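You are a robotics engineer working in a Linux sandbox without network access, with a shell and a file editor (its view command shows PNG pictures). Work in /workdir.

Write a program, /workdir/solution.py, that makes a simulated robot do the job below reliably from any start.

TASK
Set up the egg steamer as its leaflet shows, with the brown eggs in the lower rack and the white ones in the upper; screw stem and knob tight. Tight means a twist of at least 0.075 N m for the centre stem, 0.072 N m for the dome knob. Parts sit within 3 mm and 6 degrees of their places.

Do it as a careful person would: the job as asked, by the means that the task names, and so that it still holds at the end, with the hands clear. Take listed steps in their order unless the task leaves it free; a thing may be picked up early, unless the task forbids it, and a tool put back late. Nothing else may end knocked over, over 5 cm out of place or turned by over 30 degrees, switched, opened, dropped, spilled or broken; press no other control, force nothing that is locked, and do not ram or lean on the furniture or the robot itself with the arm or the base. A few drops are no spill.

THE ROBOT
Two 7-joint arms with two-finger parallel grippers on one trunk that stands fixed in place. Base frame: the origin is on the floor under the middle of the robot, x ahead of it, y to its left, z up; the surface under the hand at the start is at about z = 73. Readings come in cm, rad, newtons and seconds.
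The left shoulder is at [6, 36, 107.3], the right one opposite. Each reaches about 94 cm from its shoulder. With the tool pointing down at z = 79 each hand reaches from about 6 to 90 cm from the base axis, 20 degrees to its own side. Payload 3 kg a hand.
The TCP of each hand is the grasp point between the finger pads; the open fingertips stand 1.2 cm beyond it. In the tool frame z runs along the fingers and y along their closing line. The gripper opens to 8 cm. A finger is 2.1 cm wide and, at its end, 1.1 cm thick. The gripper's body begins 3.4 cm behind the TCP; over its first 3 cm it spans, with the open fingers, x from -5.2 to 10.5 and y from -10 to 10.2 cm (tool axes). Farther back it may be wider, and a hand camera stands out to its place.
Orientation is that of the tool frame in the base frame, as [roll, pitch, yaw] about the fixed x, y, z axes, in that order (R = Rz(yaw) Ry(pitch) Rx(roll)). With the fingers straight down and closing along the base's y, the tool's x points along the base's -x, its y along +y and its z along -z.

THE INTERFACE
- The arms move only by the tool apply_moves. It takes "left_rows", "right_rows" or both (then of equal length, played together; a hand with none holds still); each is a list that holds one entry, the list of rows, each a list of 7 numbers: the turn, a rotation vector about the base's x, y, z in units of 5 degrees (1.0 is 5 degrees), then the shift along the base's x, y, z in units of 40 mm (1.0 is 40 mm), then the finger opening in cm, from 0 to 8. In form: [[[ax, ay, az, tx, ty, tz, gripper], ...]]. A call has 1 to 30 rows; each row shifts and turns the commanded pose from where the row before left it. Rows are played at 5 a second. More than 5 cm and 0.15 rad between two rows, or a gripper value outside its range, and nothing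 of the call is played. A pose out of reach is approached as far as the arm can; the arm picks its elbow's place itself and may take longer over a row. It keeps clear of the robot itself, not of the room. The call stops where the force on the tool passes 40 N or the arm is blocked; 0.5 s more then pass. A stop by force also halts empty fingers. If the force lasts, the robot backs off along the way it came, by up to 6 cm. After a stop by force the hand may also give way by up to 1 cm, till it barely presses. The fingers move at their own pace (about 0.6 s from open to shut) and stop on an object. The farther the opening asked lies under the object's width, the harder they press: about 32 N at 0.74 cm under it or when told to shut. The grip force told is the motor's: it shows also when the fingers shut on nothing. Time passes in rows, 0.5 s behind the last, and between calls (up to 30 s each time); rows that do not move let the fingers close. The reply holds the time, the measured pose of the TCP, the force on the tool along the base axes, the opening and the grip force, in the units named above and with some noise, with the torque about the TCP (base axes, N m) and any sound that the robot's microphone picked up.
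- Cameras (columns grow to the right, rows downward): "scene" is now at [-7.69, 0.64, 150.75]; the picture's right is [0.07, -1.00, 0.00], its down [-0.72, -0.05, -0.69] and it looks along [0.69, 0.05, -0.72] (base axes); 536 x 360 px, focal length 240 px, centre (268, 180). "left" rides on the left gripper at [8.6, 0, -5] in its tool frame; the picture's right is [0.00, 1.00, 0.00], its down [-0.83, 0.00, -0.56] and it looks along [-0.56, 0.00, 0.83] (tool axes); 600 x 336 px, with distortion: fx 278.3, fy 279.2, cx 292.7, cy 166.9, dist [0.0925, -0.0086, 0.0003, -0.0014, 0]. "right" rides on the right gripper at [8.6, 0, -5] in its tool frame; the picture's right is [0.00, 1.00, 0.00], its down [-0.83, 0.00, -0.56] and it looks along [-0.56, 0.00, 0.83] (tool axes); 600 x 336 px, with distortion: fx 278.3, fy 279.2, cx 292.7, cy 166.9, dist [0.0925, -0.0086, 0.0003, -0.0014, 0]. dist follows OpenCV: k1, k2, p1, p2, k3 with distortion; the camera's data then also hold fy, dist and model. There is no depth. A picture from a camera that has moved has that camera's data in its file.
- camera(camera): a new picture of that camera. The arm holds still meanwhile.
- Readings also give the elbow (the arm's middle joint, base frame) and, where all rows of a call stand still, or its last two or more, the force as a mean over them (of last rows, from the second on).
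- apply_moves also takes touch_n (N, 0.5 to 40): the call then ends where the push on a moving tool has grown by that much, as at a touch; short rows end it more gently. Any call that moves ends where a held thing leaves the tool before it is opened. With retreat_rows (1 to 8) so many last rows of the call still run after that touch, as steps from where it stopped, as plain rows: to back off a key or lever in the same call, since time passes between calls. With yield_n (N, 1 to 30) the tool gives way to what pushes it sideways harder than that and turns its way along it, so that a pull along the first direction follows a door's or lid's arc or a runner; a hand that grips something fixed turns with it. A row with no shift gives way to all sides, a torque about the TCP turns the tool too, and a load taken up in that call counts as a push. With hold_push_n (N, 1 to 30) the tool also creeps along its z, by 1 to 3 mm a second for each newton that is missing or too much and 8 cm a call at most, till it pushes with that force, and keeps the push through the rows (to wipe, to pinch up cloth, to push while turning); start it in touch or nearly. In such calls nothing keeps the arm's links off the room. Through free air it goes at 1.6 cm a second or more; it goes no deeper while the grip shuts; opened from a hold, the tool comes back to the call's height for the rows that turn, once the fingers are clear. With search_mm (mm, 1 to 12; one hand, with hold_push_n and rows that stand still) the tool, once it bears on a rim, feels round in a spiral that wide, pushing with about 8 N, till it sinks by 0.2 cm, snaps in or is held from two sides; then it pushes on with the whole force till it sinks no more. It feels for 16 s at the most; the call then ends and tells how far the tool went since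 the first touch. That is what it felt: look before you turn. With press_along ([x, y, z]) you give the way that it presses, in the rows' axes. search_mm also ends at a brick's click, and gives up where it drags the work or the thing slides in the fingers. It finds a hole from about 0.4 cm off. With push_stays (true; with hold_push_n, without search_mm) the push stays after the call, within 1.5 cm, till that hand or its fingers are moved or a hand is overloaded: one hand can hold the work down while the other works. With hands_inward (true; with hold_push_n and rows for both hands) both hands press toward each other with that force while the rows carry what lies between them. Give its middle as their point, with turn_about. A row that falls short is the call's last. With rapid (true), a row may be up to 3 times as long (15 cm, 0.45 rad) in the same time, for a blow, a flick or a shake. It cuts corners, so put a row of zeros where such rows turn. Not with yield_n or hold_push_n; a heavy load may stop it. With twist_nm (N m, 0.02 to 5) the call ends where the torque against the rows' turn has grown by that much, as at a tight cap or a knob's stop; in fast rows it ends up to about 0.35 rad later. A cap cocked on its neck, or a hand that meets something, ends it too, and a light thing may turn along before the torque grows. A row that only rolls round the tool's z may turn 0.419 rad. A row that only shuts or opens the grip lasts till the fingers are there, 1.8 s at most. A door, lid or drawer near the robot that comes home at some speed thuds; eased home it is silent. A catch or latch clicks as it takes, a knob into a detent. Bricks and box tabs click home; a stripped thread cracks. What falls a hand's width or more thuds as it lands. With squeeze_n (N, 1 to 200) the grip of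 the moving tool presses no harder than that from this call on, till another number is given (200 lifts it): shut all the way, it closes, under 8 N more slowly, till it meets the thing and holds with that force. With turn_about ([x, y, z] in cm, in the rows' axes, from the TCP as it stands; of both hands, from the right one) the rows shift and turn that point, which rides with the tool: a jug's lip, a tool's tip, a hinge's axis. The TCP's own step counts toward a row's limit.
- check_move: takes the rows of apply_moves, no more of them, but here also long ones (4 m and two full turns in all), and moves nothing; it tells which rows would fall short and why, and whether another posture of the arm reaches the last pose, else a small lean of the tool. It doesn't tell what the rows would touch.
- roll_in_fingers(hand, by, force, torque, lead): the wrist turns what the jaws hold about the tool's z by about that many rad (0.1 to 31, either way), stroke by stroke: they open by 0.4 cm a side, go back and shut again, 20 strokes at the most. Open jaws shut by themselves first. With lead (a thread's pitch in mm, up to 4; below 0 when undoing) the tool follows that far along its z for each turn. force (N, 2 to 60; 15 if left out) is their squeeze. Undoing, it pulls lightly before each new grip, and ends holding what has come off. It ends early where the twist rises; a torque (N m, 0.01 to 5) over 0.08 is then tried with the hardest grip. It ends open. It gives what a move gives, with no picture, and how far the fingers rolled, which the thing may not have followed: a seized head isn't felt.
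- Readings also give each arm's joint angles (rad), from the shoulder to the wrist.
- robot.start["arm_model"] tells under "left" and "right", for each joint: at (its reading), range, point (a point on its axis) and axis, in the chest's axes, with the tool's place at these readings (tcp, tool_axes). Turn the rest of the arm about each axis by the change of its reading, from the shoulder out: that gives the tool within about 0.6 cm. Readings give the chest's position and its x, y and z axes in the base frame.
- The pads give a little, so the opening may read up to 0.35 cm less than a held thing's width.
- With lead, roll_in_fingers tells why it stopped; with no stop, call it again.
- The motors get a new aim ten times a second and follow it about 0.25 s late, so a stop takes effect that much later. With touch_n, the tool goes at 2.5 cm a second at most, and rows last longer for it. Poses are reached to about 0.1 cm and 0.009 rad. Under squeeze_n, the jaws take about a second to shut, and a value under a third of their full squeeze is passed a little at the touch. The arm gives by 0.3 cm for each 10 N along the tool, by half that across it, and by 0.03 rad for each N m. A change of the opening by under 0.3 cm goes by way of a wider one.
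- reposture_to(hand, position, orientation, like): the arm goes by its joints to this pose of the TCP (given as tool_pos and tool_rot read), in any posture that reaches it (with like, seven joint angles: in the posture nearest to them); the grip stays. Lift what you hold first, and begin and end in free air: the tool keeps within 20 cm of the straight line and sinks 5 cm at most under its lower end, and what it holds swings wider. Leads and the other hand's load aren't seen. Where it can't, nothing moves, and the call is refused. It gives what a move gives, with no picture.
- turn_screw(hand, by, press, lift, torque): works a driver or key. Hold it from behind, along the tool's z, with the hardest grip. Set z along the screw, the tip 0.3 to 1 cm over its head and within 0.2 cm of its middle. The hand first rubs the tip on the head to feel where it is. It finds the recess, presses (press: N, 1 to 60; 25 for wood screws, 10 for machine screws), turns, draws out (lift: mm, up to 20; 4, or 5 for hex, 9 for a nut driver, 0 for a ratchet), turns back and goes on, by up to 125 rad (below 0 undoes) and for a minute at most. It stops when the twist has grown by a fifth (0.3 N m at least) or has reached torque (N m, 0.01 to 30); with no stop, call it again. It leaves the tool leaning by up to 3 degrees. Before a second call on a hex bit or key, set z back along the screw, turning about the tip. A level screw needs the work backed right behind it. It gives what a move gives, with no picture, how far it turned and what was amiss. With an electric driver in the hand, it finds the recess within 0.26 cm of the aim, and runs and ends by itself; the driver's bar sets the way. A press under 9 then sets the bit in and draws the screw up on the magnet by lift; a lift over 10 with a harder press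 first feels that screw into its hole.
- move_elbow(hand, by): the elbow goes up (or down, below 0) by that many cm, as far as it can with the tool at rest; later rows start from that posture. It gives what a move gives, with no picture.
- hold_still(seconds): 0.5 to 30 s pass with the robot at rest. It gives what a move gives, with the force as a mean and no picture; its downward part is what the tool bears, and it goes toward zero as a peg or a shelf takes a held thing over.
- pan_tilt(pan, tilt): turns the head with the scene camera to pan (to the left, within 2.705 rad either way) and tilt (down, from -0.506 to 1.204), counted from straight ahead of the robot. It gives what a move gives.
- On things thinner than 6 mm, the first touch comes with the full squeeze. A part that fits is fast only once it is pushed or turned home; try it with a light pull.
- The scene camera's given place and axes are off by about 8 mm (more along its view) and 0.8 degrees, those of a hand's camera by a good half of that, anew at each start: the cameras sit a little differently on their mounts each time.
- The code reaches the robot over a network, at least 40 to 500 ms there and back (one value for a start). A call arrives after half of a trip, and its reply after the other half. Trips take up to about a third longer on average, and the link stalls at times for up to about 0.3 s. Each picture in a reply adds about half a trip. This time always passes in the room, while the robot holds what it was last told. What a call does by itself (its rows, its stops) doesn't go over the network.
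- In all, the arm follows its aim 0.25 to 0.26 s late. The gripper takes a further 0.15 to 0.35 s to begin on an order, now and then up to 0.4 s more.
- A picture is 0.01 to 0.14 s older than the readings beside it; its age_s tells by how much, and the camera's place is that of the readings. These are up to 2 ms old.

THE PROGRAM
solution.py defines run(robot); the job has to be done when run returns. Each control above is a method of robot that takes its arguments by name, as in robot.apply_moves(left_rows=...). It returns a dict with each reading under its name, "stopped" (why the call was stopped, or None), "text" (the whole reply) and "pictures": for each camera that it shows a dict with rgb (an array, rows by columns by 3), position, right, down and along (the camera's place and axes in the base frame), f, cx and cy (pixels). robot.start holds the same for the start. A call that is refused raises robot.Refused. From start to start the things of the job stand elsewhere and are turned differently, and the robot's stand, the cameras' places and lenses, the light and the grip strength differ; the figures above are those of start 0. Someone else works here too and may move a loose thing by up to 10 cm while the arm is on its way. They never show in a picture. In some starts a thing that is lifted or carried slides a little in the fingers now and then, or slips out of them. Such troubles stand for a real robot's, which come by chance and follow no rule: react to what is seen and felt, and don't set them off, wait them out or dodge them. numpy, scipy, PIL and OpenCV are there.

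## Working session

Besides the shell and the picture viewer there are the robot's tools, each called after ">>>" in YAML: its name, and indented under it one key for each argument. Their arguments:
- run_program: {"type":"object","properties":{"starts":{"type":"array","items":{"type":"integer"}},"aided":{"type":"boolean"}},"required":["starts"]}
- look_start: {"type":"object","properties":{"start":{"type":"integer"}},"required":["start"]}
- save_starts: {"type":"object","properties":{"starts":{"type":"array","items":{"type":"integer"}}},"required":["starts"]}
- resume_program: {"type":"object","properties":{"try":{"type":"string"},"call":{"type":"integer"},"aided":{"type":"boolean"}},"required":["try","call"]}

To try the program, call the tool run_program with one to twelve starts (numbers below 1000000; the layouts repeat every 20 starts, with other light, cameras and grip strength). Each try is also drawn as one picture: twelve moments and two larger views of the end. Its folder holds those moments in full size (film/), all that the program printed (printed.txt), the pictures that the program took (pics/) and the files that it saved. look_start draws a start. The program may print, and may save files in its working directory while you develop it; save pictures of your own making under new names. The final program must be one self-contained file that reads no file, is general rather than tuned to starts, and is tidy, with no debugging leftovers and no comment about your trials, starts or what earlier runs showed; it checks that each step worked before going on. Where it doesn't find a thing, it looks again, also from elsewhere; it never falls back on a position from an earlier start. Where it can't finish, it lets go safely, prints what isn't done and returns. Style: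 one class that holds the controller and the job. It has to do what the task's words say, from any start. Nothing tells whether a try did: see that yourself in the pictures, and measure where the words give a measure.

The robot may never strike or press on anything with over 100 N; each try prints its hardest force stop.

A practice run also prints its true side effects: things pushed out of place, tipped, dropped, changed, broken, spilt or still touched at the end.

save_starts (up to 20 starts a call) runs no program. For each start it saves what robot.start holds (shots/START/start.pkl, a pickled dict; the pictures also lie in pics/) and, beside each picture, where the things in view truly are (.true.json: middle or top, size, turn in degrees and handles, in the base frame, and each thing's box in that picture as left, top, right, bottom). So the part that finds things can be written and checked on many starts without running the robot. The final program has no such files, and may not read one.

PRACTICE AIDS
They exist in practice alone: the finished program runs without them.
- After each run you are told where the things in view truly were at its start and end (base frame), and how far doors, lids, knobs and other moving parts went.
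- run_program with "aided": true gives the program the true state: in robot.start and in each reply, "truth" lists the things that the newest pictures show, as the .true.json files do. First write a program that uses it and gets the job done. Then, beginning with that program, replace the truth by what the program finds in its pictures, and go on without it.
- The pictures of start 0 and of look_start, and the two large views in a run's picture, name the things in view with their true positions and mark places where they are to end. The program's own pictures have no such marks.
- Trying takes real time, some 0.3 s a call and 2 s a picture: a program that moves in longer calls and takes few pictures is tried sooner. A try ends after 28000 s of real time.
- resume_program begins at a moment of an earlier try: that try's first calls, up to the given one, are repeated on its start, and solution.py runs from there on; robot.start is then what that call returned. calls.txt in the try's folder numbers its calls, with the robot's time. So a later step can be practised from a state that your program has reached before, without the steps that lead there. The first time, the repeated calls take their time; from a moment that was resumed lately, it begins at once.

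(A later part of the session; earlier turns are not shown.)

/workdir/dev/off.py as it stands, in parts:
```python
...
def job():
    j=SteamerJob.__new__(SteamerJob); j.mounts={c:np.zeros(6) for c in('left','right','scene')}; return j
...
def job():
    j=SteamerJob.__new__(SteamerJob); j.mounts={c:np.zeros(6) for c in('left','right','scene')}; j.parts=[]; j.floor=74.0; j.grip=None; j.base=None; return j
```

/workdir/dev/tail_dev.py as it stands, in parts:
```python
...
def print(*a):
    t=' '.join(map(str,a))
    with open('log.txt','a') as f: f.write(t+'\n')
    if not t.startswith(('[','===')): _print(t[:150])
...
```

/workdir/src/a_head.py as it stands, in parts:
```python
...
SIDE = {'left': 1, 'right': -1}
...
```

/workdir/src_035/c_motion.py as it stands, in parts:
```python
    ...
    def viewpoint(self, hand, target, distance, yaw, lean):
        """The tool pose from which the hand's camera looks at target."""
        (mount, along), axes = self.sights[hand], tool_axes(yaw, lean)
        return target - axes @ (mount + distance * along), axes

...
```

```bash
cd /workdir; cat src/d_job.py; cat src/z_run.py
```

```text
    # ------------------------------------------------------------------ finding

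    def all_of(self, kind):
        return [part for part in self.parts if part.kind == kind]

    def steamer(self):
        """The base with all that has been put on it."""
        return [self.base] + [part for part in apart_from(self.parts, self.base) if part.placed]

    def on_axis(self, height):
        return self.base.pos + height * UP

    def hand_for(self, place):
        return 'left' if place[1] > self.base.pos[1] - 2 else 'right'

    def sweeps(self):
        """More and more views of the table, six with each hand's camera at a time."""
        views = []
        for reach, side, distance in ((64, 20, 34), (60, 24, 40), (70, 16, 38)):
            fresh = []
            for yaw, lean, farther in ((0, -10, 4), (-25, -10, 0), (-55, -15, -2), (-20, -34, -1), (55, -15, -2),
                                       (25, 5, 0)):
                self.play({hand: self.rows_along(hand, [self.viewpoint(
                    hand, np.array([reach, side * sign, self.floor + 1]), distance + farther, yaw, lean)], 4.5, 0.14)
                    for hand, sign in SIDE.items()}, still=2)
                fresh += [self.look(hand) for hand in SIDE]
            views += sorted(fresh, key=lambda view: view.camera)
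            yield views

    def survey(self):
        """Look over the table, calibrate the hands' cameras on the large parts and find every part."""
        for views in self.sweeps():
            left, right = self.calibrate(views[-12:-6]), self.calibrate(views[-6:])
            if not (left and right):
                continue
            self.floor, self.parts = np.median([mark.pos[2] for mark in left + right]), []
            for mark in sorted(left + right, key=lambda mark: -mark.share * mark.sighted):
                if all(level_distance(mark.pos, part.pos) > 8 for part in self.parts):
                    mark.pos[2] = self.floor
                    self.parts.append(mark)
            places = np.array([part.pos[:2] for part in self.parts])
            if self.take_stock(views, (places.min(axis=0) + places.max(axis=0)) / 2, np.ptp(places, axis=0) / 2 + 7):
                self.fit(views, [([part], spread(part, 0.3, 0.005)) for part in self.parts if part.kind in STOCK],
                         self.parts, reaches=(3, 2, 2), calibrate=True)
                self.base = self.all_of('base')[0]
                self.base.placed = True
                return
        raise RuntimeError('not all parts are to be seen')

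    def take_stock(self, views, centre, half):
        """Search for the parts that the list lacks, first round centre. True if all are there then."""
        for kind, (count, _, rise) in STOCK.items():
            for area, floor in (((centre, half), self.floor), (WORK_AREA, self.floor), (WORK_AREA, TABLE_HEIGHT)):
                missing = count - len(self.all_of(kind))
                for part in self.identify(views, kind, missing, *area, floor + rise) if missing > 0 else []:
                    if tilt_of(part.rot) < 1:
                        part.pos[2] = floor + rise
                    self.parts.append(part)
        stands = [part for part in self.parts if part.kind not in STOCK]
        in_use = [new_part(STANDS[part.kind], [*part.pos[:2], self.floor]) for part in self.parts
                  if part.kind in STANDS and not part.seat and tilt_of(part.rot) < TOPPLED]
        if any(all(level_distance(new.pos, old.pos) > 1.5 for old in stands) for new in in_use):
            self.parts = apart_from(self.parts, *stands) + in_use
        return all(len(self.all_of(kind)) == count for kind, (count, _, _) in STOCK.items())

    def is_missing(self, views, part):
        """Whether the views show the place of a part, but not the part."""
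        trial = displaced(part)
        self.fit(views, [([trial], spread(part, 0.3, 0.1))], apart_from(self.parts, part), reaches=(7, 4, 2.5))
        self.note('there', part, trial)
        return trial.sighted > 20 and not (trial.share > 0.4 and np.linalg.norm(trial.pos - part.pos) < 0.4
                                           and self.colour_fits(views, trial))

    def find_steamer(self, views):
        """Measure where the steamer stands; if it has been moved, search for it."""
        parts = self.steamer()
        turning = 6 * any(part.kind == 'rack' for part in parts)
        loose = (0.5, 0.5, 0.01, 0.01, 0.01, turning)
        if self.fit(views, [(parts, loose)], self.parts, reaches=(8, 5, 3, 2))[0] > 0.5:
            return
        trials = []
        for match in self.search(views, 'base', [], 4, self.base.pos[:2], (14, 14), self.base.pos[2], least=0.1):
            for yaw in range(-45, 45, 15) if turning else [0]:
                moved = [displaced(part, match.pos - self.base.pos, about_z(yaw), self.base.pos) for part in parts]
                trials.append((self.fit(views, [(moved, loose)], reaches=(5, 3, 2))[0], moved))
        share, moved = max(trials, key=lambda trial: trial[0], default=(0, None))
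        if share < 0.5:
            raise RuntimeError('the steamer is not to be seen')
        for part, found in zip(parts, moved):
            part.pos, part.rot = found.pos, found.rot

    def find_all_again(self, views, spot):
        """Bring the list of parts up to date; the views are of the spot where something was amiss."""
        self.parts = [part for part in self.parts
                      if part.placed or part.kind not in STOCK or not self.is_missing(views, part)]
        known = list(self.parts)
        if not self.take_stock(views, spot[:2], (14, 14)):
            for hand in SIDE:
                self.park(hand)
            views = next((more for more in self.sweeps() if self.take_stock(more, spot[:2], (14, 14))), None)
        if not views:
            raise RuntimeError('not all parts are to be seen')
        for part in apart_from(self.parts, *known):
            if part.kind in STOCK:
                self.fit(views, [([part], spread(part, 0.3, 0.2, 15 if part.kind in EGG_TONES else 0.5))], self.parts)
                self.note('found', part.pos, part)

    def orient_base(self):
        """Read which way the base faces; the racks are lined up with it."""
        self.park('right')
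        views = []
        for yaw in (-10, -70, 50):
            views.append(self.look_at('left', self.on_axis(4), 30, yaw, 15))
            self.find_steamer(views)
            facing = self.read_base_yaw(views)
            self.note('yaw', facing, 0)
            if facing is not None:
                self.base.rot = about_z(facing)
                return

    # ------------------------------------------------------------------ handling

    def grip_pose(self, hand, part, yaw, lean):
        """The pose that grips a part; yaw and lean are what the tool has once the part is upright."""
        style, axes = GRIPS[part.kind], righting(part.rot[:, 2]).T @ tool_axes(yaw, lean)
        aside = RISER_RADIUS * SIDE[hand] if part.kind == 'riser' else 0
        return backed_off((part.pos + style.height * part.rot[:, 2] + aside * axes[:, 1], axes), style.back)

    def room_at(self, pose, part, points):
        """How far the open hand keeps from the points on its way to a grip."""
        return min(self.clearance(backed_off(pose, back), GRIPS[part.kind].opening, points) for back in (0, 2, 5))

    def choose_grip(self, hand, part, yaw):
        """The grip near that yaw which leaves the hand the most room: its merit and its pose."""
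        points, enough = self.obstacles(part), 0.3 if self.is_on_steamer(part) else 1.5
        poses = {change: self.grip_pose(hand, part, yaw + change, GRIPS[part.kind].lean) for change in range(-60, 61, 5)}
        return max(((min(self.room_at(pose, part, points), enough) - abs(change) / 400, pose)
                    for change, pose in poses.items()), key=lambda choice: choice[0])

    def is_on_steamer(self, part):
        return level_distance(part.pos, self.base.pos) < STOCK['base'][1]

    def reach_for(self, hand, part, pose):
        """Put the open fingers round a part, after a last look at it from close by."""
        other = self.pose(OTHER[hand])[0]
        if level_distance(other, part.pos) < 30 or level_distance(other, self.base.pos) < 17:
            self.park(OTHER[hand])
        if self.is_twisted(hand):
            self.park(hand)
        self.spot = part.pos.copy()
        self.openings[hand] = GRIPS[part.kind].opening
        self.travel(hand, backed_off(pose, 6), still=2)
        if self.is_missing([self.look(hand)], part):
            if self.is_missing(self.look_round(hand, part.pos), part):
                raise RuntimeError(f'the {part.kind} is not where it was')
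            self.openings[hand] = GRIPS[part.kind].opening
            self.travel(hand, backed_off(pose, 6))
        if self.move(hand, backed_off(pose, 0.3), step=0.5, still=1, touch_n=4):
            raise RuntimeError(f'the hand met something on its way to the {part.kind}')
        self.trim(hand, pose)

    def shut_on(self, hand, part, squeeze):
        self.set_fingers(hand, 0, squeeze_n=squeeze)
        if abs(self.width(hand) - GRIPS[part.kind].width) > 0.4 + 0.1 * GRIPS[part.kind].width:
            raise RuntimeError(f'the fingers did not shut on the {part.kind}')

    def fetch(self, hand, part, yaw):
        """Pick a part up, unless it is in the hand already."""
        if not self.grip:
            self.pick(hand, part, self.choose_grip(hand, part, yaw)[1])

    def pick(self, hand, part, aimed):
        self.reach_for(hand, part, aimed)
        self.doubted = part
        self.shut_on(hand, part, GRIPS[part.kind].squeeze)
        self.note('took', 0, part.kind)
        place, axes = self.pose(hand)
        self.grip = Record(hand=hand, part=part, width=self.width(hand), source=(place, axes),
                           pos=(part.pos - place) @ axes, rot=axes.T @ part.rot)
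        self.grip.pos[1] -= (aimed[0] - place) @ axes[:, 1]
        part.tries += 1
        self.lift()
        if part.kind == 'riser':
            self.hold_as(self.given_way(RISER_SAG))

    def hold_as(self, model):
        """Take the held part to sit in the fingers as the model does."""
        grip, (place, axes) = self.grip, self.pose(self.grip.hand)
        grip.part.pos, grip.part.rot = model.pos, model.rot
        grip.pos, grip.rot = (model.pos - place) @ axes, axes.T @ model.rot

    def lift(self):
        """Raise the held part out of what it stands in, or off the stem."""
        part = self.grip.part
        rise = GRIPS[part.kind].lift
        if part.kind != 'stem' and level_distance(part.pos, self.base.pos) < 2:
            rise = STEM_TOP + 1.5 - self.load_height()
        if self.shift(self.grip.hand, rise * UP, step=0.5, touch_n=8):
            raise RuntimeError(f'the {part.kind} is stuck')

    def carry_pose(self, foot, yaw, tilt=0.0):
        """The pose that stands the held part at foot, with the hand heading yaw and both tipped back by tilt."""
        axes = self.pose(self.grip.hand)[1]
        axes = righting(axes @ self.grip.rot[:, 2]) @ axes
        axes = about_z(yaw) @ turn([0, -np.radians(tilt), 0]) @ about_z(-yaw_of(axes)) @ axes
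        return foot - axes @ self.grip.pos, axes

    def watch(self, hand, height):
        """Stand an empty hand where its camera sees the steamer's axis at that height from the side."""
        self.openings[hand] = 8.0
        self.travel(hand, self.viewpoint(hand, self.on_axis(height), 34, -65 * SIDE[hand], 25))

    def given_way(self, drop):
        """The held part as it would be had it sunk by drop: the ring sags about its rim, other parts slide."""
        part, place = self.grip.part, self.pose(self.grip.hand)[0]
        if part.kind != 'riser':
            return displaced(part, -drop * UP)
        return displaced(part, rot=turn(drop / RISER_RADIUS * unit(np.cross(UP, part.pos - place))), pivot=place)

    def measure_load(self, cameras, sway=0.0, sink=0.3):
        """Measure how the held part sits in the fingers, where it may have slid, and where the steamer is."""
        part = self.grip.part
        views = [self.look(camera) for camera in cameras]
        before = Record(**vars(part))
        trials = []
        for drop in (0, 2 * sink, 4 * sink):
            trial = self.given_way(drop)
            self.fit(views, [([trial], spread(part, 0.3, sink, sway))], apart_from(self.parts, part), (12, 8, 5, 3))
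            trials.append(trial)
            if trial.share > 0.75:
                break
        best = max(trials, key=lambda trial: trial.share)
        part.pos, part.rot = best.pos, best.rot
        shares = self.fit(views, [([part], spread(part, 0.2, min(sink, 0.2), sway / 2)), (self.steamer(), STEADY)],
                          self.parts, reaches=(7, 4, 3, 2, 2))
        self.note('load', before, (part, shares))
        if shares[0] < 0.35:
            raise RuntimeError(f'the {part.kind} is not seen in the hand')
        self.hold_as(part)
        if shares[1] < 0.4:
            raise RuntimeError('the steamer is not where it was')

    def aim(self, cameras, pose, sway=0.0, sink=0.3):
        """Bring the held part to where pose() wants it, correcting by what the cameras see."""
        hand = self.grip.hand
        for _ in range(3):
            self.measure_load(cameras, sway, sink)
            place, axes = self.pose(hand)
            wanted = pose()
            self.trim(hand, wanted, 0.07)
            if level_distance(wanted[0], place) < 0.3 and np.linalg.norm(turn_of(wanted[1] @ axes.T)) < 0.04:
                return

    def load_height(self):
        return self.grip.part.pos[2] - self.base.pos[2]

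    def lower(self, height, step, force=3.0):
        """Lower the held part's foot to that height over the base's foot. True if it touched on the way."""
        touched = self.shift(self.grip.hand, (height - self.load_height()) * UP, step=step, still=1, touch_n=force)
        self.note('lower', height, touched)
        return touched

    def press(self):
        """Push the held part down gently, and give way to whatever guides it sideways."""
        self.play({self.grip.hand: []}, still=10, hold_push_n=4, press_along=[0, 0, -1], yield_n=1)
        self.note('press', 0, 0)

    def thread_on(self, above, past):
        """Lower the held part from one height to another; where it stands on an edge, try a little beside."""
        hand = self.grip.hand
        place, axes = self.pose(hand)
        hops = [radius * heading(angle) for radius, count in ((0.0, 1), (0.17, 6), (0.34, 10))
                for angle in np.arange(count) * 360 / count]
        for hop in hops:
            if hop.any():
                self.shift(hand, (above - self.load_height()) * UP, step=0.4)
                self.trim(hand, (np.append((place + hop)[:2], self.pose(hand)[0][2]), axes), 0.04)
            if self.lower(past - 0.2, 0.12):
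                self.press()
            if self.load_height() < past:
< truncated lines 282-361 >
...t down, and check it."""
        hand, part = self.grip.hand, self.grip.part
        self.let_go(hand, GRIPS[part.kind].opening)
        self.check([self.look(camera) for camera in cameras], part)

    # ------------------------------------------------------------------ screwing

    def wrist_room(self, hand, sense):
        """How many degrees the wrist can still roll; sense 1 tightens and -1 undoes."""
        (low, high), angle = self.wrist_ranges[hand], self.readings[f'{hand}_joint angles'][6]
        return max(np.degrees(angle - low if sense * SIDE[hand] > 0 else high - angle) - 12, 0)

    def roll(self, hand, degrees, rate=23.5, **guards):
        """Turn the tool about its own z (above 0 tightens), rate degrees a row. True if a guard ended it."""
        count = max(int(np.ceil(abs(degrees) / rate)), 1)
        row = [*(self.pose(hand)[1][:, 2] * degrees / count / 5), 0, 0, 0]
        return self.play({hand: [row] * count}, **guards)

    def twist(self, hand):
        """The torque (N m) against tightening, as the mean of several readings."""
        return np.mean([self.call('hold_still', seconds=0.5)[f'{hand}_moment'][2] for _ in range(4)])

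    def wind_back(self, hand, part, squeeze):
        """Let go of a threaded part, turn the wrist back by whole sixths of a turn and take hold again."""
        self.set_fingers(hand, GRIPS[part.kind].width + 1.0)
        self.roll(hand, -60 * (self.wrist_room(hand, -1) // 60))
        self.trim(hand, self.grip_pose(hand, part, yaw_of(self.pose(hand)[1]), 0))
        self.shut_on(hand, part, squeeze)

    def start_thread(self):
        """Turn the held part onto its thread, and make sure by a light pull that the thread has taken."""
        hand, part, thread = self.grip.hand, self.grip.part, THREADS[self.grip.part.kind]
        self.roll(hand, -self.wrist_room(hand, -1))
        self.press()
        self.set_fingers(hand, 0, squeeze_n=thread.light)
        self.roll(hand, self.wrist_room(hand, 1), 15, twist_nm=0.06, hold_push_n=max(thread.push, 3))
        self.note('first', 0, 0)
        height = self.load_height()
        self.set_fingers(hand, 0, squeeze_n=GRIPS[part.kind].squeeze)
        self.shift(hand, 0.6 * UP, step=0.06, touch_n=5)
        self.note('pull', height, 0)
        if self.load_height() > height + 0.3:
            self.roll(hand, yaw_of(self.pose(hand)[1]) + 30 * SIDE[hand])
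            raise RuntimeError(f'the thread of the {part.kind} has not taken')
        self.grip = None
        part.pos, part.rot, part.placed = seat_of(part) + thread.length * UP, np.eye(3), True
        self.fit([self.look(camera) for camera in SIDE], [(self.steamer(), STEADY)], self.parts, reaches=(7, 4, 3, 2))

    def tighten(self, hand, part):
        """Turn on slowly with a firm grip. True once the twist is high, or at least safely over the one asked for."""
        thread = THREADS[part.kind]
        for wanted in (thread.twist, thread.twist, LEAST_TWIST):
            self.wind_back(hand, part, thread.firm)
            twist = self.twist(hand)
            self.note('twist', twist, 0)
            stopped = self.roll(hand, thread.sweep, 1.5, twist_nm=max(wanted - twist, 0.03), hold_push_n=thread.push)
            self.note('home', wanted, stopped)
            if stopped:
                return True
            self.set_fingers(hand, GRIPS[part.kind].width + 1.0)
            self.roll(hand, -thread.sweep)
        return False

    def screw_home(self, hand, part):
        """Run a part down with a light grip that slips before harm is done, then tighten and check it."""
        thread = THREADS[part.kind]
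        for _ in range(16):
            self.wind_back(hand, part, thread.light)
            sweep = self.wrist_room(hand, 1)
            stopped = self.roll(hand, sweep, 20, twist_nm=0.05, hold_push_n=thread.push)
            self.note('stroke', sweep, stopped)
            part.pos[2] = max(part.pos[2] - PITCH * sweep / 360, seat_of(part)[2])
            if stopped and self.tighten(hand, part):
                break
        else:
            raise RuntimeError(f'the {part.kind} does not get tight')
        self.let_go(hand, GRIPS[part.kind].opening)
        self.roll(hand, yaw_of(self.pose(hand)[1]) + 30 * SIDE[hand], still=2)
        self.watch(OTHER[hand], part.seat[1][2] + GRIPS[part.kind].height / 2)
        self.check([self.look(camera) for camera in SIDE], part)

    # ------------------------------------------------------------------ the leaflet's steps

    def handling(self, part):
        """The hand for a part, the heading that suits that hand, and the cameras."""
        hand = self.grip.hand if self.grip else self.hand_for(part.pos)
        return hand, -30 * SIDE[hand], (hand, OTHER[hand])

    def fit_stem(self):
        stem = self.assign('stem', self.base, STEM_SEAT * UP)
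        hand, yaw, cameras = self.handling(stem)
        if stem.placed:
            self.reach_for(hand, stem, self.choose_grip(hand, stem, yaw)[1])
        else:
            self.fetch(hand, stem, yaw)
            self.travel(hand, self.carry_pose(self.on_axis(12), yaw))
            self.watch(OTHER[hand], 11)
            self.measure_load(cameras, sway=2)
            self.move(hand, self.carry_pose(self.on_axis(STUD_TOP + 1.2), yaw), step=1.5, still=2)
            # Against the base's floor the stem's foot can't be made out, so its height is not measured again.
            self.aim(cameras, lambda: self.carry_pose(self.on_axis(STUD_TOP + 0.7), yaw), sway=1, sink=0.005)
            self.thread_on(STUD_TOP + 0.5, STUD_TOP - 0.3)
            self.set_down(STEM_SEAT + THREADS['stem'].length, 0.6)
            self.start_thread()
        self.screw_home(hand, stem)

    def fit_rack(self, height):
        rack = self.assign('rack', self.base, height * UP)
        if rack.placed:
            return
        hand, yaw, cameras = self.handling(rack)
        usual = 1.5 * yaw

        def above(foot):
            turned = yaw_of(rack.rot) - yaw_of(self.pose(hand)[1])
            return self.carry_pose(self.on_axis(foot), usual + wrap(yaw_of(self.base.rot) - turned - usual, 90))

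        self.fetch(hand, rack, usual - wrap(yaw_of(self.base.rot) - yaw_of(rack.rot), 90) / 2)
        self.travel(hand, above(STEM_TOP + 2))
        self.watch(OTHER[hand], 18)
        self.aim(cameras, lambda: above(STEM_TOP + 0.7), sway=3)
        self.thread_on(STEM_TOP + 0.4, STEM_TOP - 0.8)
        if self.load_height() > STEM_SHOULDER + 0.2:
            self.lower(STEM_SHOULDER + 0.2, 0.4, 6)
        self.thread_on(STEM_SHOULDER + 0.2, STEM_SHOULDER - 1.2)
        self.set_down(height, 0.4)
        self.release(cameras)

    def fit_egg(self, egg, hand, yaw):
        def above(rise):
            return self.carry_pose(seat_of(egg) + rise * UP, yaw)

        self.park(OTHER[hand])
        if tilt_of(egg.rot) > TOPPLED and not self.grip and not self.is_on_steamer(egg):
            self.stand_up(hand, egg)
        self.fetch(hand, egg, yaw if self.is_on_steamer(egg) else -45 * SIDE[hand])
        sway = tilt_of(egg.rot) / 2 if egg.tries > 1 or tilt_of(egg.rot) > 3 else 0.0
        self.travel(hand, backed_off(above(2.5), 4), still=0)
        if self.move(hand, above(2.5), above(1.8), step=0.5, still=2, touch_n=5):
            raise RuntimeError('the egg met something on its way')
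        self.aim([hand], lambda: above(1.0), sway)
        self.set_down(seat_of(egg)[2] - self.base.pos[2], 0.4)
        self.let_go(hand, GRIPS[egg.kind].opening)
        egg.pos, egg.placed, self.doubted = seat_of(egg), True, None

    def fill_rack(self, kind):
        rack = max((part for part in self.all_of('rack') if part.placed), key=lambda part: part.pos[2])
        nests = sorted((np.append(nest, -EGG_SINK) for nest in NESTS), key=lambda nest: (rack.rot @ nest)[1])
        for hand, pair in (('left', nests[2:]), ('right', nests[:2])):
            for nest in sorted(pair, key=lambda nest: -(rack.rot @ nest)[0]):
                egg = self.assign(kind, rack, nest, lambda part: self.choose_grip(hand, part, -45 * SIDE[hand])[0])
                out = rack.rot @ nest
                if not egg.placed:
                    self.fit_egg(egg, hand, SIDE[hand] * max(np.degrees(np.arctan2(abs(out[1]), out[0])) - 180, -115))
        views = self.look_round('right', rack.pos)
        for egg in self.all_of(kind):
            self.check(views, egg)

    def fit_riser(self):
        """Held by its rim, the ring is set down rear edge first, so that the hand stays clear of the stem."""
        riser = self.assign('riser', self.base, LEDGE * UP)
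        if riser.placed:
            return
        hand, usual, cameras = self.handling(riser)

        def tipped(rise, tilt):
            offset = RISER_RADIUS * np.array([np.cos(np.radians(tilt)) - 1, 0, np.sin(np.radians(tilt))])
            return self.carry_pose(self.on_axis(LEDGE + rise) + offset, 0, tilt)

        self.fetch(hand, riser, usual)
        self.travel(hand, self.carry_pose(self.on_axis(STEM_TOP + 4), 0))
        self.watch(OTHER[hand], 18)
        self.measure_load(cameras, sway=8)
        stem = surface('stem') + self.all_of('stem')[0].pos
        tilt = next((tilt for tilt in range(6, 18) if self.clearance(tipped(0, tilt), 1, stem) > 0.3), 18)
        self.note('tilt', tilt, 0)
        self.move(hand, tipped(STEM_TOP - LEDGE, tilt), tipped(8, tilt), step=1.5, swing=0.05, still=2)
        self.aim(cameras, lambda: tipped(7, tilt), sway=3)
        self.move(hand, tipped(1.5, tilt), step=0.4, still=2, touch_n=3)
        self.aim(cameras, lambda: tipped(1.0, tilt), sway=2)
        self.lower(self.load_height() - 1.3, 0.1)
        self.release(cameras)

    def fit_dome(self):
        dome = self.assign('dome', self.base, UPPER_SEAT * UP)
        if dome.placed:
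            return
        hand, yaw, cameras = self.handling(dome)
        entry = STEM_TOP - DOME_ROOF
        self.fetch(hand, dome, yaw)
        self.travel(hand, self.carry_pose(self.on_axis(STEM_TOP + 2.5), yaw))
        self.watch(OTHER[hand], 20)
        self.measure_load(cameras)
        self.move(hand, self.carry_pose(self.on_axis(entry + 3), yaw), step=1.5, still=2)
        self.aim(cameras, lambda: self.carry_pose(self.on_axis(entry + 0.7), yaw))
        self.thread_on(entry + 0.5, entry - 0.6)
        self.set_down(UPPER_SEAT, 0.4)
        self.release(cameras)

    def fit_knob(self):
        knob = self.assign('knob', self.base, KNOB_SEAT * UP)
        hand, yaw, cameras = self.handling(knob)
        if knob.placed:
            self.reach_for(hand, knob, self.choose_grip(hand, knob, yaw)[1])
        else:
            self.fetch(hand, knob, yaw)
            self.travel(hand, self.carry_pose(self.on_axis(STEM_TOP + 2.5), yaw))
            self.move(hand, self.carry_pose(self.on_axis(STEM_TOP + 1.3), yaw), step=1.0)
            self.watch(OTHER[hand], 20)
            self.aim(cameras, lambda: self.carry_pose(self.on_axis(STEM_TOP + 0.5), yaw))
            self.set_down(KNOB_SEAT + THREADS['knob'].length, 0.6)
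            self.start_thread()
        self.screw_home(hand, knob)

    # ------------------------------------------------------------------ the job

    def get_clear(self):
        """Take the hands, and what they hold, away from the parts."""
        for hand in SIDE:
            if self.grip and self.grip.hand == hand:
                self.lift()
            elif self.openings[hand] == 0 or self.clearance(self.pose(hand), self.width(hand), self.obstacles()) < 3:
                self.let_go(hand, self.openings[hand] or min(self.width(hand) + 1.5, 8))

    def recover(self):
        """After a setback, get clear and look again at whatever may have moved."""
        self.get_clear()
        if not self.base:
            return
        if self.grip:
            self.watch(OTHER[self.grip.hand], 10)
            self.find_steamer([self.look(OTHER[self.grip.hand])])
            return
        part = self.doubted
        spot = self.spot if part is None else np.append(part.pos[:2], self.floor)
        at_seat = part is not None and level_distance(part.pos, seat_of(part)) < 1.5
        if part is not None and not at_seat:
            self.parts, self.doubted = apart_from(self.parts, part), None
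        views = self.look_round(self.hand_for(spot), seat_of(part) if at_seat else spot)
        if level_distance(spot, self.base.pos) < 20:
            self.find_steamer(views)
        if at_seat and not self.inspect(views, part, THREADS[part.kind].length if part.kind in THREADS else 0.0):
            self.parts = apart_from(self.parts, part)
        self.doubted = None
        self.find_all_again(views, spot)

    def put_back(self):
        """Set the held part down where it was taken from."""
        hand, kind, (place, axes) = self.grip.hand, self.grip.part.kind, self.grip.source
        self.park(OTHER[hand])
        self.travel(hand, (place + (GRIPS[kind].lift + 1) * UP, axes))
        self.move(hand, (place, axes), step=0.2, touch_n=4)
        self.let_go(hand, GRIPS[kind].opening)

    def wind_up(self):
        """End with the hands empty and clear of everything."""
        for _ in range(3):
            try:
                self.get_clear()
                if self.grip:
                    self.put_back()
                for hand in SIDE:
                    self.park(hand)
                return
            except (RuntimeError, self.robot.Refused) as setback:
                print(f'While clearing away: {setback}')

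    def attempt(self, name, step):
        """Do a step, with a recovery and a new try after each setback. True once it has worked."""
        for tries in range(MOST_TRIES):
            try:
                if tries:
                    self.recover()
                step()
                return True
            except (RuntimeError, ValueError, self.robot.Refused) as setback:
                print(f'Setback at "{name}": {setback}')
                self.note('setback', 0, 0)
        return False

    def steps(self):
        return [('find the parts', self.survey),
                ('screw the stem tight', self.fit_stem),
                ('see which way the base faces', self.orient_base),
                ('put the lower rack in', lambda: self.fit_rack(LEDGE)),
                ('put the brown eggs in', lambda: self.fill_rack('brown')),
                ('put the riser ring on', self.fit_riser),
                ('put the upper rack in', lambda: self.fit_rack(UPPER_SEAT)),
                ('put the white eggs in', lambda: self.fill_rack('white')),
                ('put the dome on', self.fit_dome),
                ('screw the knob tight', self.fit_knob)]

    def run(self):
        steps = self.steps()
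        while steps and self.attempt(*steps[0]):
            steps.pop(0)
        self.wind_up()
        print('Not done: ' + '; '.join(name for name, _ in steps) if steps else 'The steamer is set up.')

    def note(self, *_):
        pass


def run(robot):
    SteamerJob(robot).run()
```

```bash
cd /workdir; sed -n 278,366p src/d_job.py
```

```text
                self.trim(hand, (np.append((place + hop)[:2], self.pose(hand)[0][2]), axes), 0.04)
            if self.lower(past - 0.2, 0.12):
                self.press()
            if self.load_height() < past:
                return
        raise RuntimeError(f'the {self.grip.part.kind} does not go on')

    def set_down(self, height, slack):
        """Set the held part down where it should come to rest at that height."""
        if self.load_height() > height + 1.5:
            self.lower(height + 0.6, 0.4, 6)
        self.lower(height - slack, 0.12)
        for _ in range(3):
            self.press()
            if abs(self.load_height() - height) < slack:
                self.shift(self.grip.hand, 0.1 * UP)
                return
        raise RuntimeError(f'the {self.grip.part.kind} comes to rest {self.load_height() - height:+.1f} cm off')

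    def let_go(self, hand, opening):
        self.grip = None
        self.set_fingers(hand, opening)
        self.shift(hand, 1.0 * UP, step=0.5)
        self.move(hand, backed_off(self.pose(hand), 5), step=1.5, still=2)

    def stand_up(self, hand, egg):
        """Stand an egg that leans or lies in the nearest empty cup, by a grip that has room at both ends."""
        others = apart_from([part for part in self.parts if part.kind in EGG_TONES], egg)
        cup = min((cup for cup in self.all_of('cup') if all(level_distance(cup.pos, other.pos) > 3 for other in others)),
                  key=lambda cup: level_distance(cup.pos, egg.pos))
        upright = new_part(egg.kind, cup.pos + STOCK[egg.kind][2] * UP)
        board = [[*(egg.pos[:2] + offset), self.floor] for offset in product(range(-18, 19), repeat=2)]
        points = np.concatenate([self.obstacles(egg), board])

        def merit(choice):
            poses = [self.grip_pose(hand, part, *choice) for part in (egg, upright)]
            slant = sum(tilt_of(-axes) for _, axes in poses)
            return min(0.5, *(self.room_at(pose, egg, points) for pose in poses)) - slant / 200

        yaw, lean = max(product(range(-90, 91, 10), range(-60, 31, 15)), key=merit)
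        self.pick(hand, egg, self.grip_pose(hand, egg, yaw, lean))
        self.travel(hand, self.carry_pose(upright.pos + 2.5 * UP, yaw))
        self.shift(hand, -3 * UP, step=0.2, touch_n=3)
        self.let_go(hand, GRIPS[egg.kind].opening)
        egg.pos, egg.rot = upright.pos, upright.rot
        self.fit(self.look_round(hand, cup.pos), [([egg], spread(egg, 0.3, 0.2, 15))], self.parts, (9, 6, 4, 2.5, 2))
        self.note('found', egg.pos, egg)
        if egg.share < 0.6 or tilt_of(egg.rot) > TOPPLED:
            raise RuntimeError('the egg does not stand in its cup')

    # ------------------------------------------------------------------ checking

    def assign(self, kind, support, offset, merit=lambda part: -part.pos[0]):
        """The part for a seat on a support: the one that was chosen for it before, else the best that is free."""
        parts = self.all_of(kind)
        chosen = [part for part in parts if part.seat and part.seat[0] is support and np.allclose(part.seat[1], offset)]
        part = chosen[0] if chosen else max((part for part in parts if not part.seat), key=merit)
        part.seat = support, offset
        return part

    def inspect(self, views, part, play=0.0):
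        """Measure a part at its seat; it counts as placed if it sits well, at most play higher. True if it is there."""
        part.pos, part.rot = seat_of(part) + play / 2 * UP, about_z(yaw_of(part.rot))
        rest = apart_from(self.steamer(), part), STEADY
        self.fit(views, [([part], spread(part, 0.3, 0.3)), rest], self.parts, reaches=(9, 6, 4, 2.5))
        sway, tilt = TILTS[part.kind]
        self.fit(views, [([part], spread(part, 0.2, 0.2, sway)), rest], self.parts, reaches=(3, 2.5, 2, 2))
        error = part.pos + EGG_HALF * (part.rot[:, 2] - UP) - seat_of(part)
        error[2] -= np.clip(error[2], 0, play)
        skew = wrap(yaw_of(part.rot) - yaw_of(self.base.rot), 90) if part.kind == 'rack' else 0
        excess = max(np.linalg.norm(error) / 0.3, tilt_of(part.rot) / tilt, abs(skew) / 5)
        seen = part.share > 0.45 and self.colour_fits(views, part)
        part.placed = seen and excess < 0.75 + 0.25 * max(part.tries, 1)
        self.note('inspect', error, part)
        return seen

    def check(self, views, part):
        self.doubted, self.spot = part, seat_of(part)
        if not (self.inspect(views, part) and part.placed):
            raise RuntimeError(f'the {part.kind} does not sit well')
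        self.doubted = None

    def release(self, cameras):
        """Let go of a part that has been set down, and check it."""
        hand, part = self.grip.hand, self.grip.part
        self.let_go(hand, GRIPS[part.kind].opening)
        self.check([self.look(camera) for camera in cameras], part)

    # ------------------------------------------------------------------ screwing
```

```bash
cd /workdir; cat dev/tail_dev.py; for f in f1 f3 f7; do echo "#### $f"; cat dev/$f.py; done; cat dev/ed.py; cat dev/show.py
```

```text
import pickle, time, os
KIND={'steamer base':'base','egg rack':'rack','brown egg':'brown','white egg':'white','riser ring':'riser','steamer dome':'dome','centre stem':'stem','dome knob':'knob'}
def r2(x,n=2): return np.round(np.array(x,float),n).tolist()
_print=print
def print(*a):
    t=' '.join(map(str,a))
    with open('log.txt','a') as f: f.write(t+'\n')
    if not t.startswith(('[','===')): _print(t[:150])
class Dev(SteamerJob):
    n=0; ncall=0; save=True; truth={}; hard=0
    def call(self, control, **a):
        r=super().call(control, **a); self.ncall+=1
        for h in SIDE:
            if h+'_rows' in a: self.lasthand=h
        if control=='camera':
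            self.n+=1
            if r.get('truth'): self.truth=r['truth']
            keep={k:v for k,v in self.readings.items() if k not in('pictures','truth','arm_model')}
            if self.save: pickle.dump(dict(pic=r['pictures'][a['camera']],camera=a['camera'],truth=r.get('truth'),last=keep,mounts=self.mounts,parts=[dict(vars(p)) for p in self.parts],floor=self.floor),open(f'v{self.n:03d}.pkl','wb'))
        else:
            ex=[x for x in r['text'].split('\n') if not x.startswith(('left_','right_','chest','head','clock')) and 'joints allow' not in x and 'as much as was asked' not in x and 'amount asked' not in x and 'stops so far' not in x]
            if ex: print('   !',self.ncall,control,[x[:200] for x in ex])
        return r
    def true(self,p):
        T=[t for t in self.truth if KIND.get(t['name'])==p.kind]
        if not T: return ''
        c=p.pos+p.rot[:,2]*{'base':2.85,'rack':3.2,'riser':3.55,'dome':4.15,'stem':8.05,'knob':1.0}.get(p.kind,2.8)
        t=min(T,key=lambda t:np.linalg.norm(t['centre']-c))
        return f"err{r2(c-t['centre'],1)} T(tilt {t['tilt']} yaw {t['yaw']+90:.0f} foot {t['foot_top_z'][0]})"
    def note(self,tag,a,b):
        h=self.grip.hand if self.grip else self.lasthand if hasattr(self,'lasthand') else 'left'; self.lasthand=h
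        head=f"[{self.ncall} v{self.n} t{self.readings['clock']:.0f}] {tag}"
        def st(p): return 'tilt %.1f yaw %.0f sh %.2f/%d'%(tilt_of(p.rot),yaw_of(p.rot),p.share,p.sighted)
        if tag=='there': print(head,b.kind,'d',r2(b.pos-a.pos),st(b),self.true(a))
        elif tag=='load': print(head,b[0].kind,'d',r2(b[0].pos-a.pos),st(b[0]),self.true(b[0]),'| base',r2(self.base.pos),'%.2f'%b[1][1])
        elif tag in('inspect','found'): print(head,b.kind,b.placed,r2(a),st(b),self.true(b),'| base',r2(self.base.pos),self.true(self.base))
        elif tag=='setback': self.mark('setback%d'%self.ncall)
        else:
            R=self.readings
            print(head,None if a is None else r2(a,3),b,'h %.2f'%self.load_height() if self.grip else '','p',R[h+'_tool_pos'],'yaw %.0f'%yaw_of(self.pose(h)[1]),'F',R[h+'_force'],'Mz',R[h+'_moment'][2],'w',R[h+'_width'],R[h+'_finger_force'])
    def mark(self,name):
        print(f'=== {name} done at call {self.ncall} t {self.readings["clock"]} cpu {time.process_time():.0f} q',r2(self.readings['left_joint angles'],1),r2(self.readings['right_joint angles'],1))
        d={k:v for k,v in vars(self).items() if k not in('robot','truth')}
        d['readings']={k:v for k,v in d['readings'].items() if k not in('pictures','truth')}
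        pickle.dump(d,open(f'state_{name}.pkl','wb'))
def begin(robot):
    if STATE is None: return Dev(robot)
    j=Dev.__new__(Dev); j.__dict__.update(pickle.loads(STATE)); j.robot=robot; j.readings.update(robot.start); return j
#### f1
NAMES='survey stem orient rack1 brown riser rack2 white dome knob'.split()
def go(j,upto=99):
    for k,(name,step) in enumerate(j.steps()):
        if k<getattr(j,'next',0) or k>upto: continue
        if not j.attempt(name,step):
            print('GAVE UP',name); break
        j.next=k+1; j.mark(NAMES[k])
    j.wind_up(); print('END',getattr(j,'next',0))
def run(robot):
    go(begin(robot))
#### f3
NAMES='survey stem orient rack1 brown riser rack2 white dome knob'.split()
def go(j,upto=99):
    for k,(name,step) in enumerate(j.steps()):
        if k<getattr(j,'next',0) or k>upto: continue
        if not j.attempt(name,step):
            print('GAVE UP',name); break
        j.next=k+1; j.mark(NAMES[k])
    j.wind_up(); print('END',getattr(j,'next',0))
_lift=Dev.lift; _inspect=Dev.inspect
rng=np.random.default_rng()
dropped={}; redo={}
def lift(self):
    k=self.grip.part.kind
    dropped[k]=dropped.get(k,0)+1
    if dropped[k]==1 and not self.is_on_steamer(self.grip.part):
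        h=self.grip.hand; up=rng.uniform(1.8,2.5)
        self.shift(h,up*UP,step=0.5)
        self.grip=None
        self.set_fingers(h,GRIPS[k].width+0.9)
        print('INJECT drop',k,up)
        raise RuntimeError('injected drop')
    _lift(self)
def inspect(self,views,part,play=0.0):
    seen=_inspect(self,views,part,play)
    k=part.kind
    if k in('rack','brown','white','dome'):
        if k not in redo and (k not in EGG_TONES or rng.random()<0.4): redo[k]=(part,part.tries)
        if k in redo and redo[k][0] is part and part.tries==redo[k][1]:
            part.placed=False; print('INJECT redo',k,r2(part.pos))
    return seen
Dev.lift=lift; Dev.inspect=inspect
def run(robot):
    go(begin(robot))
#### f7
# drop parts from a height, record how they land
rng=np.random.default_rng()
def run(robot):
    j=begin(robot); j.survey()
    order=j.all_of('brown')+j.all_of('white')+j.all_of('knob')+j.all_of('stem')+j.all_of('riser')+j.all_of('rack')[:1]
    for p in order:
        try:
            hand=j.hand_for(p.pos) if p.kind not in EGG_TONES else rng.choice(['left','right']).item()
            j.park(OTHER[hand])
            j.fetch(hand,p,-45*SIDE[hand] if p.kind in EGG_TONES or p.kind=='rack' else -30*SIDE[hand])
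            up=rng.uniform(2,15); src=p.pos.copy(); src[2]=j.floor
            j.shift(hand,up*UP,step=3)
            h=p.pos[2]-j.floor; j.grip=None
            j.set_fingers(hand,GRIPS[p.kind].width+0.9); j.call('hold_still',seconds=2)
            j.parts=apart_from(j.parts,p); j.shift(hand,8*UP)
            n=j.n; j.look_round(hand,src)
            T=[t for t in j.truth if KIND.get(t['name'])==p.kind]
            T=[t for t in T if all(np.linalg.norm(np.array(t['centre'][:2])-q.pos[:2])>.8 for q in j.all_of(p.kind))]
            print('DROP',p.kind,'h %.0f'%h,'v',n+1,r2(src[:2],0),[(t['centre'],t['tilt']) for t in T][-2:])
        except RuntimeError as e:
            print('ERR',p.kind,e); j.grip=None; j.get_clear()
def sub(path, old, new, cnt=1):
    path='/workdir/src/'+path
    s=open(path).read(); assert s.count(old)>=1,(path,old); open(path,'w').write(s.replace(old,new) if cnt==0 else s.replace(old,new,cnt))
def between(path, a, b, new):
    path='/workdir/src/'+path
    s=open(path).read(); i=s.index(a); k=s.index(b,i) if b else len(s); open(path,'w').write(s[:i]+new+s[k:])
exec(open('/workdir/dev/off.py').read())
j=job(); ims=[]
for n in sys.argv[2:]:
    v=load(j,f'/workdir/runs/{sys.argv[1]}/v{int(n):03d}.pkl'); j.mounts=v.data['mounts']
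    P=[Record(**p) for p in v.data['parts']]
    ims.append(draw(j,v,P,sc=1))
    if v.data['truth']: print(n,[(t['name'][:5],t['centre'],t['tilt']) for t in v.data['truth'] if t['name'] in('brown egg','riser ring')])
mont(ims,2)
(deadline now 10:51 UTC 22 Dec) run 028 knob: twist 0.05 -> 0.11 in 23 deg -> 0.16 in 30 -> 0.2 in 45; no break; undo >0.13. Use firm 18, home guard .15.
slides (start5) = straight drops 0.4-0.65 cm, caught by measure_load. Brown edge tone R-1.5G+.5B much better; egg tilt: fit position first then tilt (rms 1.2 deg).
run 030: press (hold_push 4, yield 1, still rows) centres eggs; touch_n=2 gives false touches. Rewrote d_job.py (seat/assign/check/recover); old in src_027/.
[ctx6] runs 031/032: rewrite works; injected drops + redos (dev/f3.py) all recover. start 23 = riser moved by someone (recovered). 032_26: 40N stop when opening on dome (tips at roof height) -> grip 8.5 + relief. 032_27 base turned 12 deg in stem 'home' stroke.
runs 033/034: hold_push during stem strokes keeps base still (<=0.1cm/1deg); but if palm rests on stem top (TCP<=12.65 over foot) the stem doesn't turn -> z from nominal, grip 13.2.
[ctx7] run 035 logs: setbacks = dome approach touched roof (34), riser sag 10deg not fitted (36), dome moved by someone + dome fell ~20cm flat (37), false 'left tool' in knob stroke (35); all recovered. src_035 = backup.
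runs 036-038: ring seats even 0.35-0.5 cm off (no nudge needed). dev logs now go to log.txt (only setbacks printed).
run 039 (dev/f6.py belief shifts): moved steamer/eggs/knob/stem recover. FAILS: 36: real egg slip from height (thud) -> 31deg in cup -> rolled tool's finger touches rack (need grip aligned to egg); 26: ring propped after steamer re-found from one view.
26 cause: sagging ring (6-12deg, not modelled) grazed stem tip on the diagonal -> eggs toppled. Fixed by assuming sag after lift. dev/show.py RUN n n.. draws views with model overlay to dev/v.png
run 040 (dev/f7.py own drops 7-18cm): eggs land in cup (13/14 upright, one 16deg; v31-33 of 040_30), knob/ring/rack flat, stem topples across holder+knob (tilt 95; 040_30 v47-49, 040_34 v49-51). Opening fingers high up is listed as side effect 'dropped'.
```

```bash
cd /workdir; cat dev/off.py; cat > dev/t15.py <<'E'
exec(open('/workdir/dev/off.py').read())
j=job()
for reach, side, distance in ((64, 20, 34), (60, 24, 40), (70, 16, 38),(58,17,36),(62,15,36)):
    print(reach,side,distance)
    for yaw, lean, farther in ((0, -10, 4), (-25, -10, 0), (-55, -15, -2), (-20, -34, -1), (55, -15, -2),(25, 5, 0)):
        o=[]
        for hand,sign in SIDE.items():
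            p=j.viewpoint(hand,np.array([reach,side*sign,75.2]),distance+farther,yaw,lean)
            sh=np.array([6,36*sign,107.3]); wrist=p[0]-p[1][:,2]*21
            o.append((np.round(p[0]).tolist(),round(float(np.linalg.norm(wrist-sh)))))
        print('  ',yaw,lean,o)
E
python dev/t15.py
```

```text
"""offline helpers"""
import pickle,glob,json,sys,time,numpy as np,cv2
src=''.join(open(f).read() for f in sorted(glob.glob('/workdir/src/[a-y]_*.py')))
exec(compile(src,'src','exec'))
np.set_printoptions(precision=3,suppress=True,linewidth=200)
def job():
    j=SteamerJob.__new__(SteamerJob); j.mounts={c:np.zeros(6) for c in('left','right','scene')}; return j
def hands_of(l):
    return {h:(np.array(l[h+'_tool_pos'],float),Rotation.from_euler('xyz',l[h+'_tool_rot']).as_matrix(),l[h+'_width']) for h in('left','right')}
def load(j,f):
    d=pickle.load(open(f,'rb')); hs=hands_of(d['last']); pos=np.array(d['pic']['position'])
    cam=d.get('camera') or ('scene' if pos[2]>140 else min(hs,key=lambda h:np.linalg.norm(hs[h][0]+hs[h][1]@[8.6,0,-5]-pos)))
    v=j.make_view(cam,d['pic'],hs); v.rgb=d['pic']['rgb']; v.name=f.split('/')[-1]; v.data=d; return v
KIND={'steamer base':'base','egg rack':'rack','brown egg':'brown','white egg':'white','riser ring':'riser','steamer dome':'dome','centre stem':'stem','dome knob':'knob'}
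def layout():
    P=[new_part('base',[69,4.5,74.2]),new_part('stem',[70,19.5,74.5]),new_part('knob',[59,19.5,74.2]),new_part('riser',[72.6,36,74.2]),new_part('dome',[55.4,36,74.2]),new_part('rack',[55.6,-28.3,74.2]),new_part('rack',[72.4,-28.3,74.2])]
    O=[new_part('holder',[70,19.5,74.2])]
    for k,y in(('brown',-8.9),('white',-15.7)):
        for x in(53.5,60.5,67.5,74.5): P.append(new_part(k,[x,y,74.6])); O.append(new_part('cup',[x,y,74.2]))
    return P,O
def draw(j,v,parts,others=(),sc=2,reach=2):
    im=cv2.resize(np.ascontiguousarray(v.rgb[:,:,::-1]),None,fx=sc,fy=sc,interpolation=cv2.INTER_CUBIC)
    for p in parts:
        if p.kind in('cup','holder'): continue
        P,px,n,t=j.visible_outline(v,p,list(parts)+list(others))
        if not len(P): continue
        g,s=j.find_edges(v,px,n,t,reach)
        for q,gg,ss in zip(px,g,s):
            col=(255,0,255) if ss==0 else (0,255,0) if abs(gg)<.9 else (0,0,255)
            cv2.circle(im,tuple(np.rint(((q+.5)*sc-.5)*16).astype(int)),14,col,-1,cv2.LINE_AA,4)
    if v.camera!='scene': im=np.ascontiguousarray(im[::-1,::-1])
    cv2.putText(im,v.name,(4,14),0,.5,(0,0,255),1)
    return im
def mont(ims,cols=2,out='/workdir/dev/v.png'):
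    H=max(i.shape[0] for i in ims);W=max(i.shape[1] for i in ims)
    ims=[np.pad(i,((0,H-i.shape[0]),(0,W-i.shape[1]),(0,0))) for i in ims]
    while len(ims)%cols: ims.append(ims[0]*0)
    cv2.imwrite(out,np.vstack([np.hstack(ims[i:i+cols]) for i in range(0,len(ims),cols)]))
def tilt(p): return np.degrees(np.arccos(np.clip(p.rot[2,2],-1,1)))
def yaw(p): return np.degrees(np.arctan2(p.rot[1,0],p.rot[0,0]))
def truth_parts(T):
    out=[]
    for t in T:
        k=KIND.get(t['name'])
        if k:
            p=new_part(k,t['centre'][:2]+[t['foot_top_z'][0]],t['yaw']+90); p.t=t; out.append(p)
    return out
def views_of(j,d): return [load(j,f) for f in sorted(glob.glob(f'/workdir/runs/{d}/v*.pkl'))]
def job():
    j=SteamerJob.__new__(SteamerJob); j.mounts={c:np.zeros(6) for c in('left','right','scene')}; j.parts=[]; j.floor=74.0; j.grip=None; j.base=None; return j
64 20 34Traceback (most recent call last):
  File "/workdir/dev/t15.py", line 8, in <module>
    p=j.viewpoint(hand,np.array([reach,side*sign,75.2]),distance+farther,yaw,lean)
  File "src", line 723, in viewpoint
AttributeError: 'SteamerJob' object has no attribute 'sights'
```

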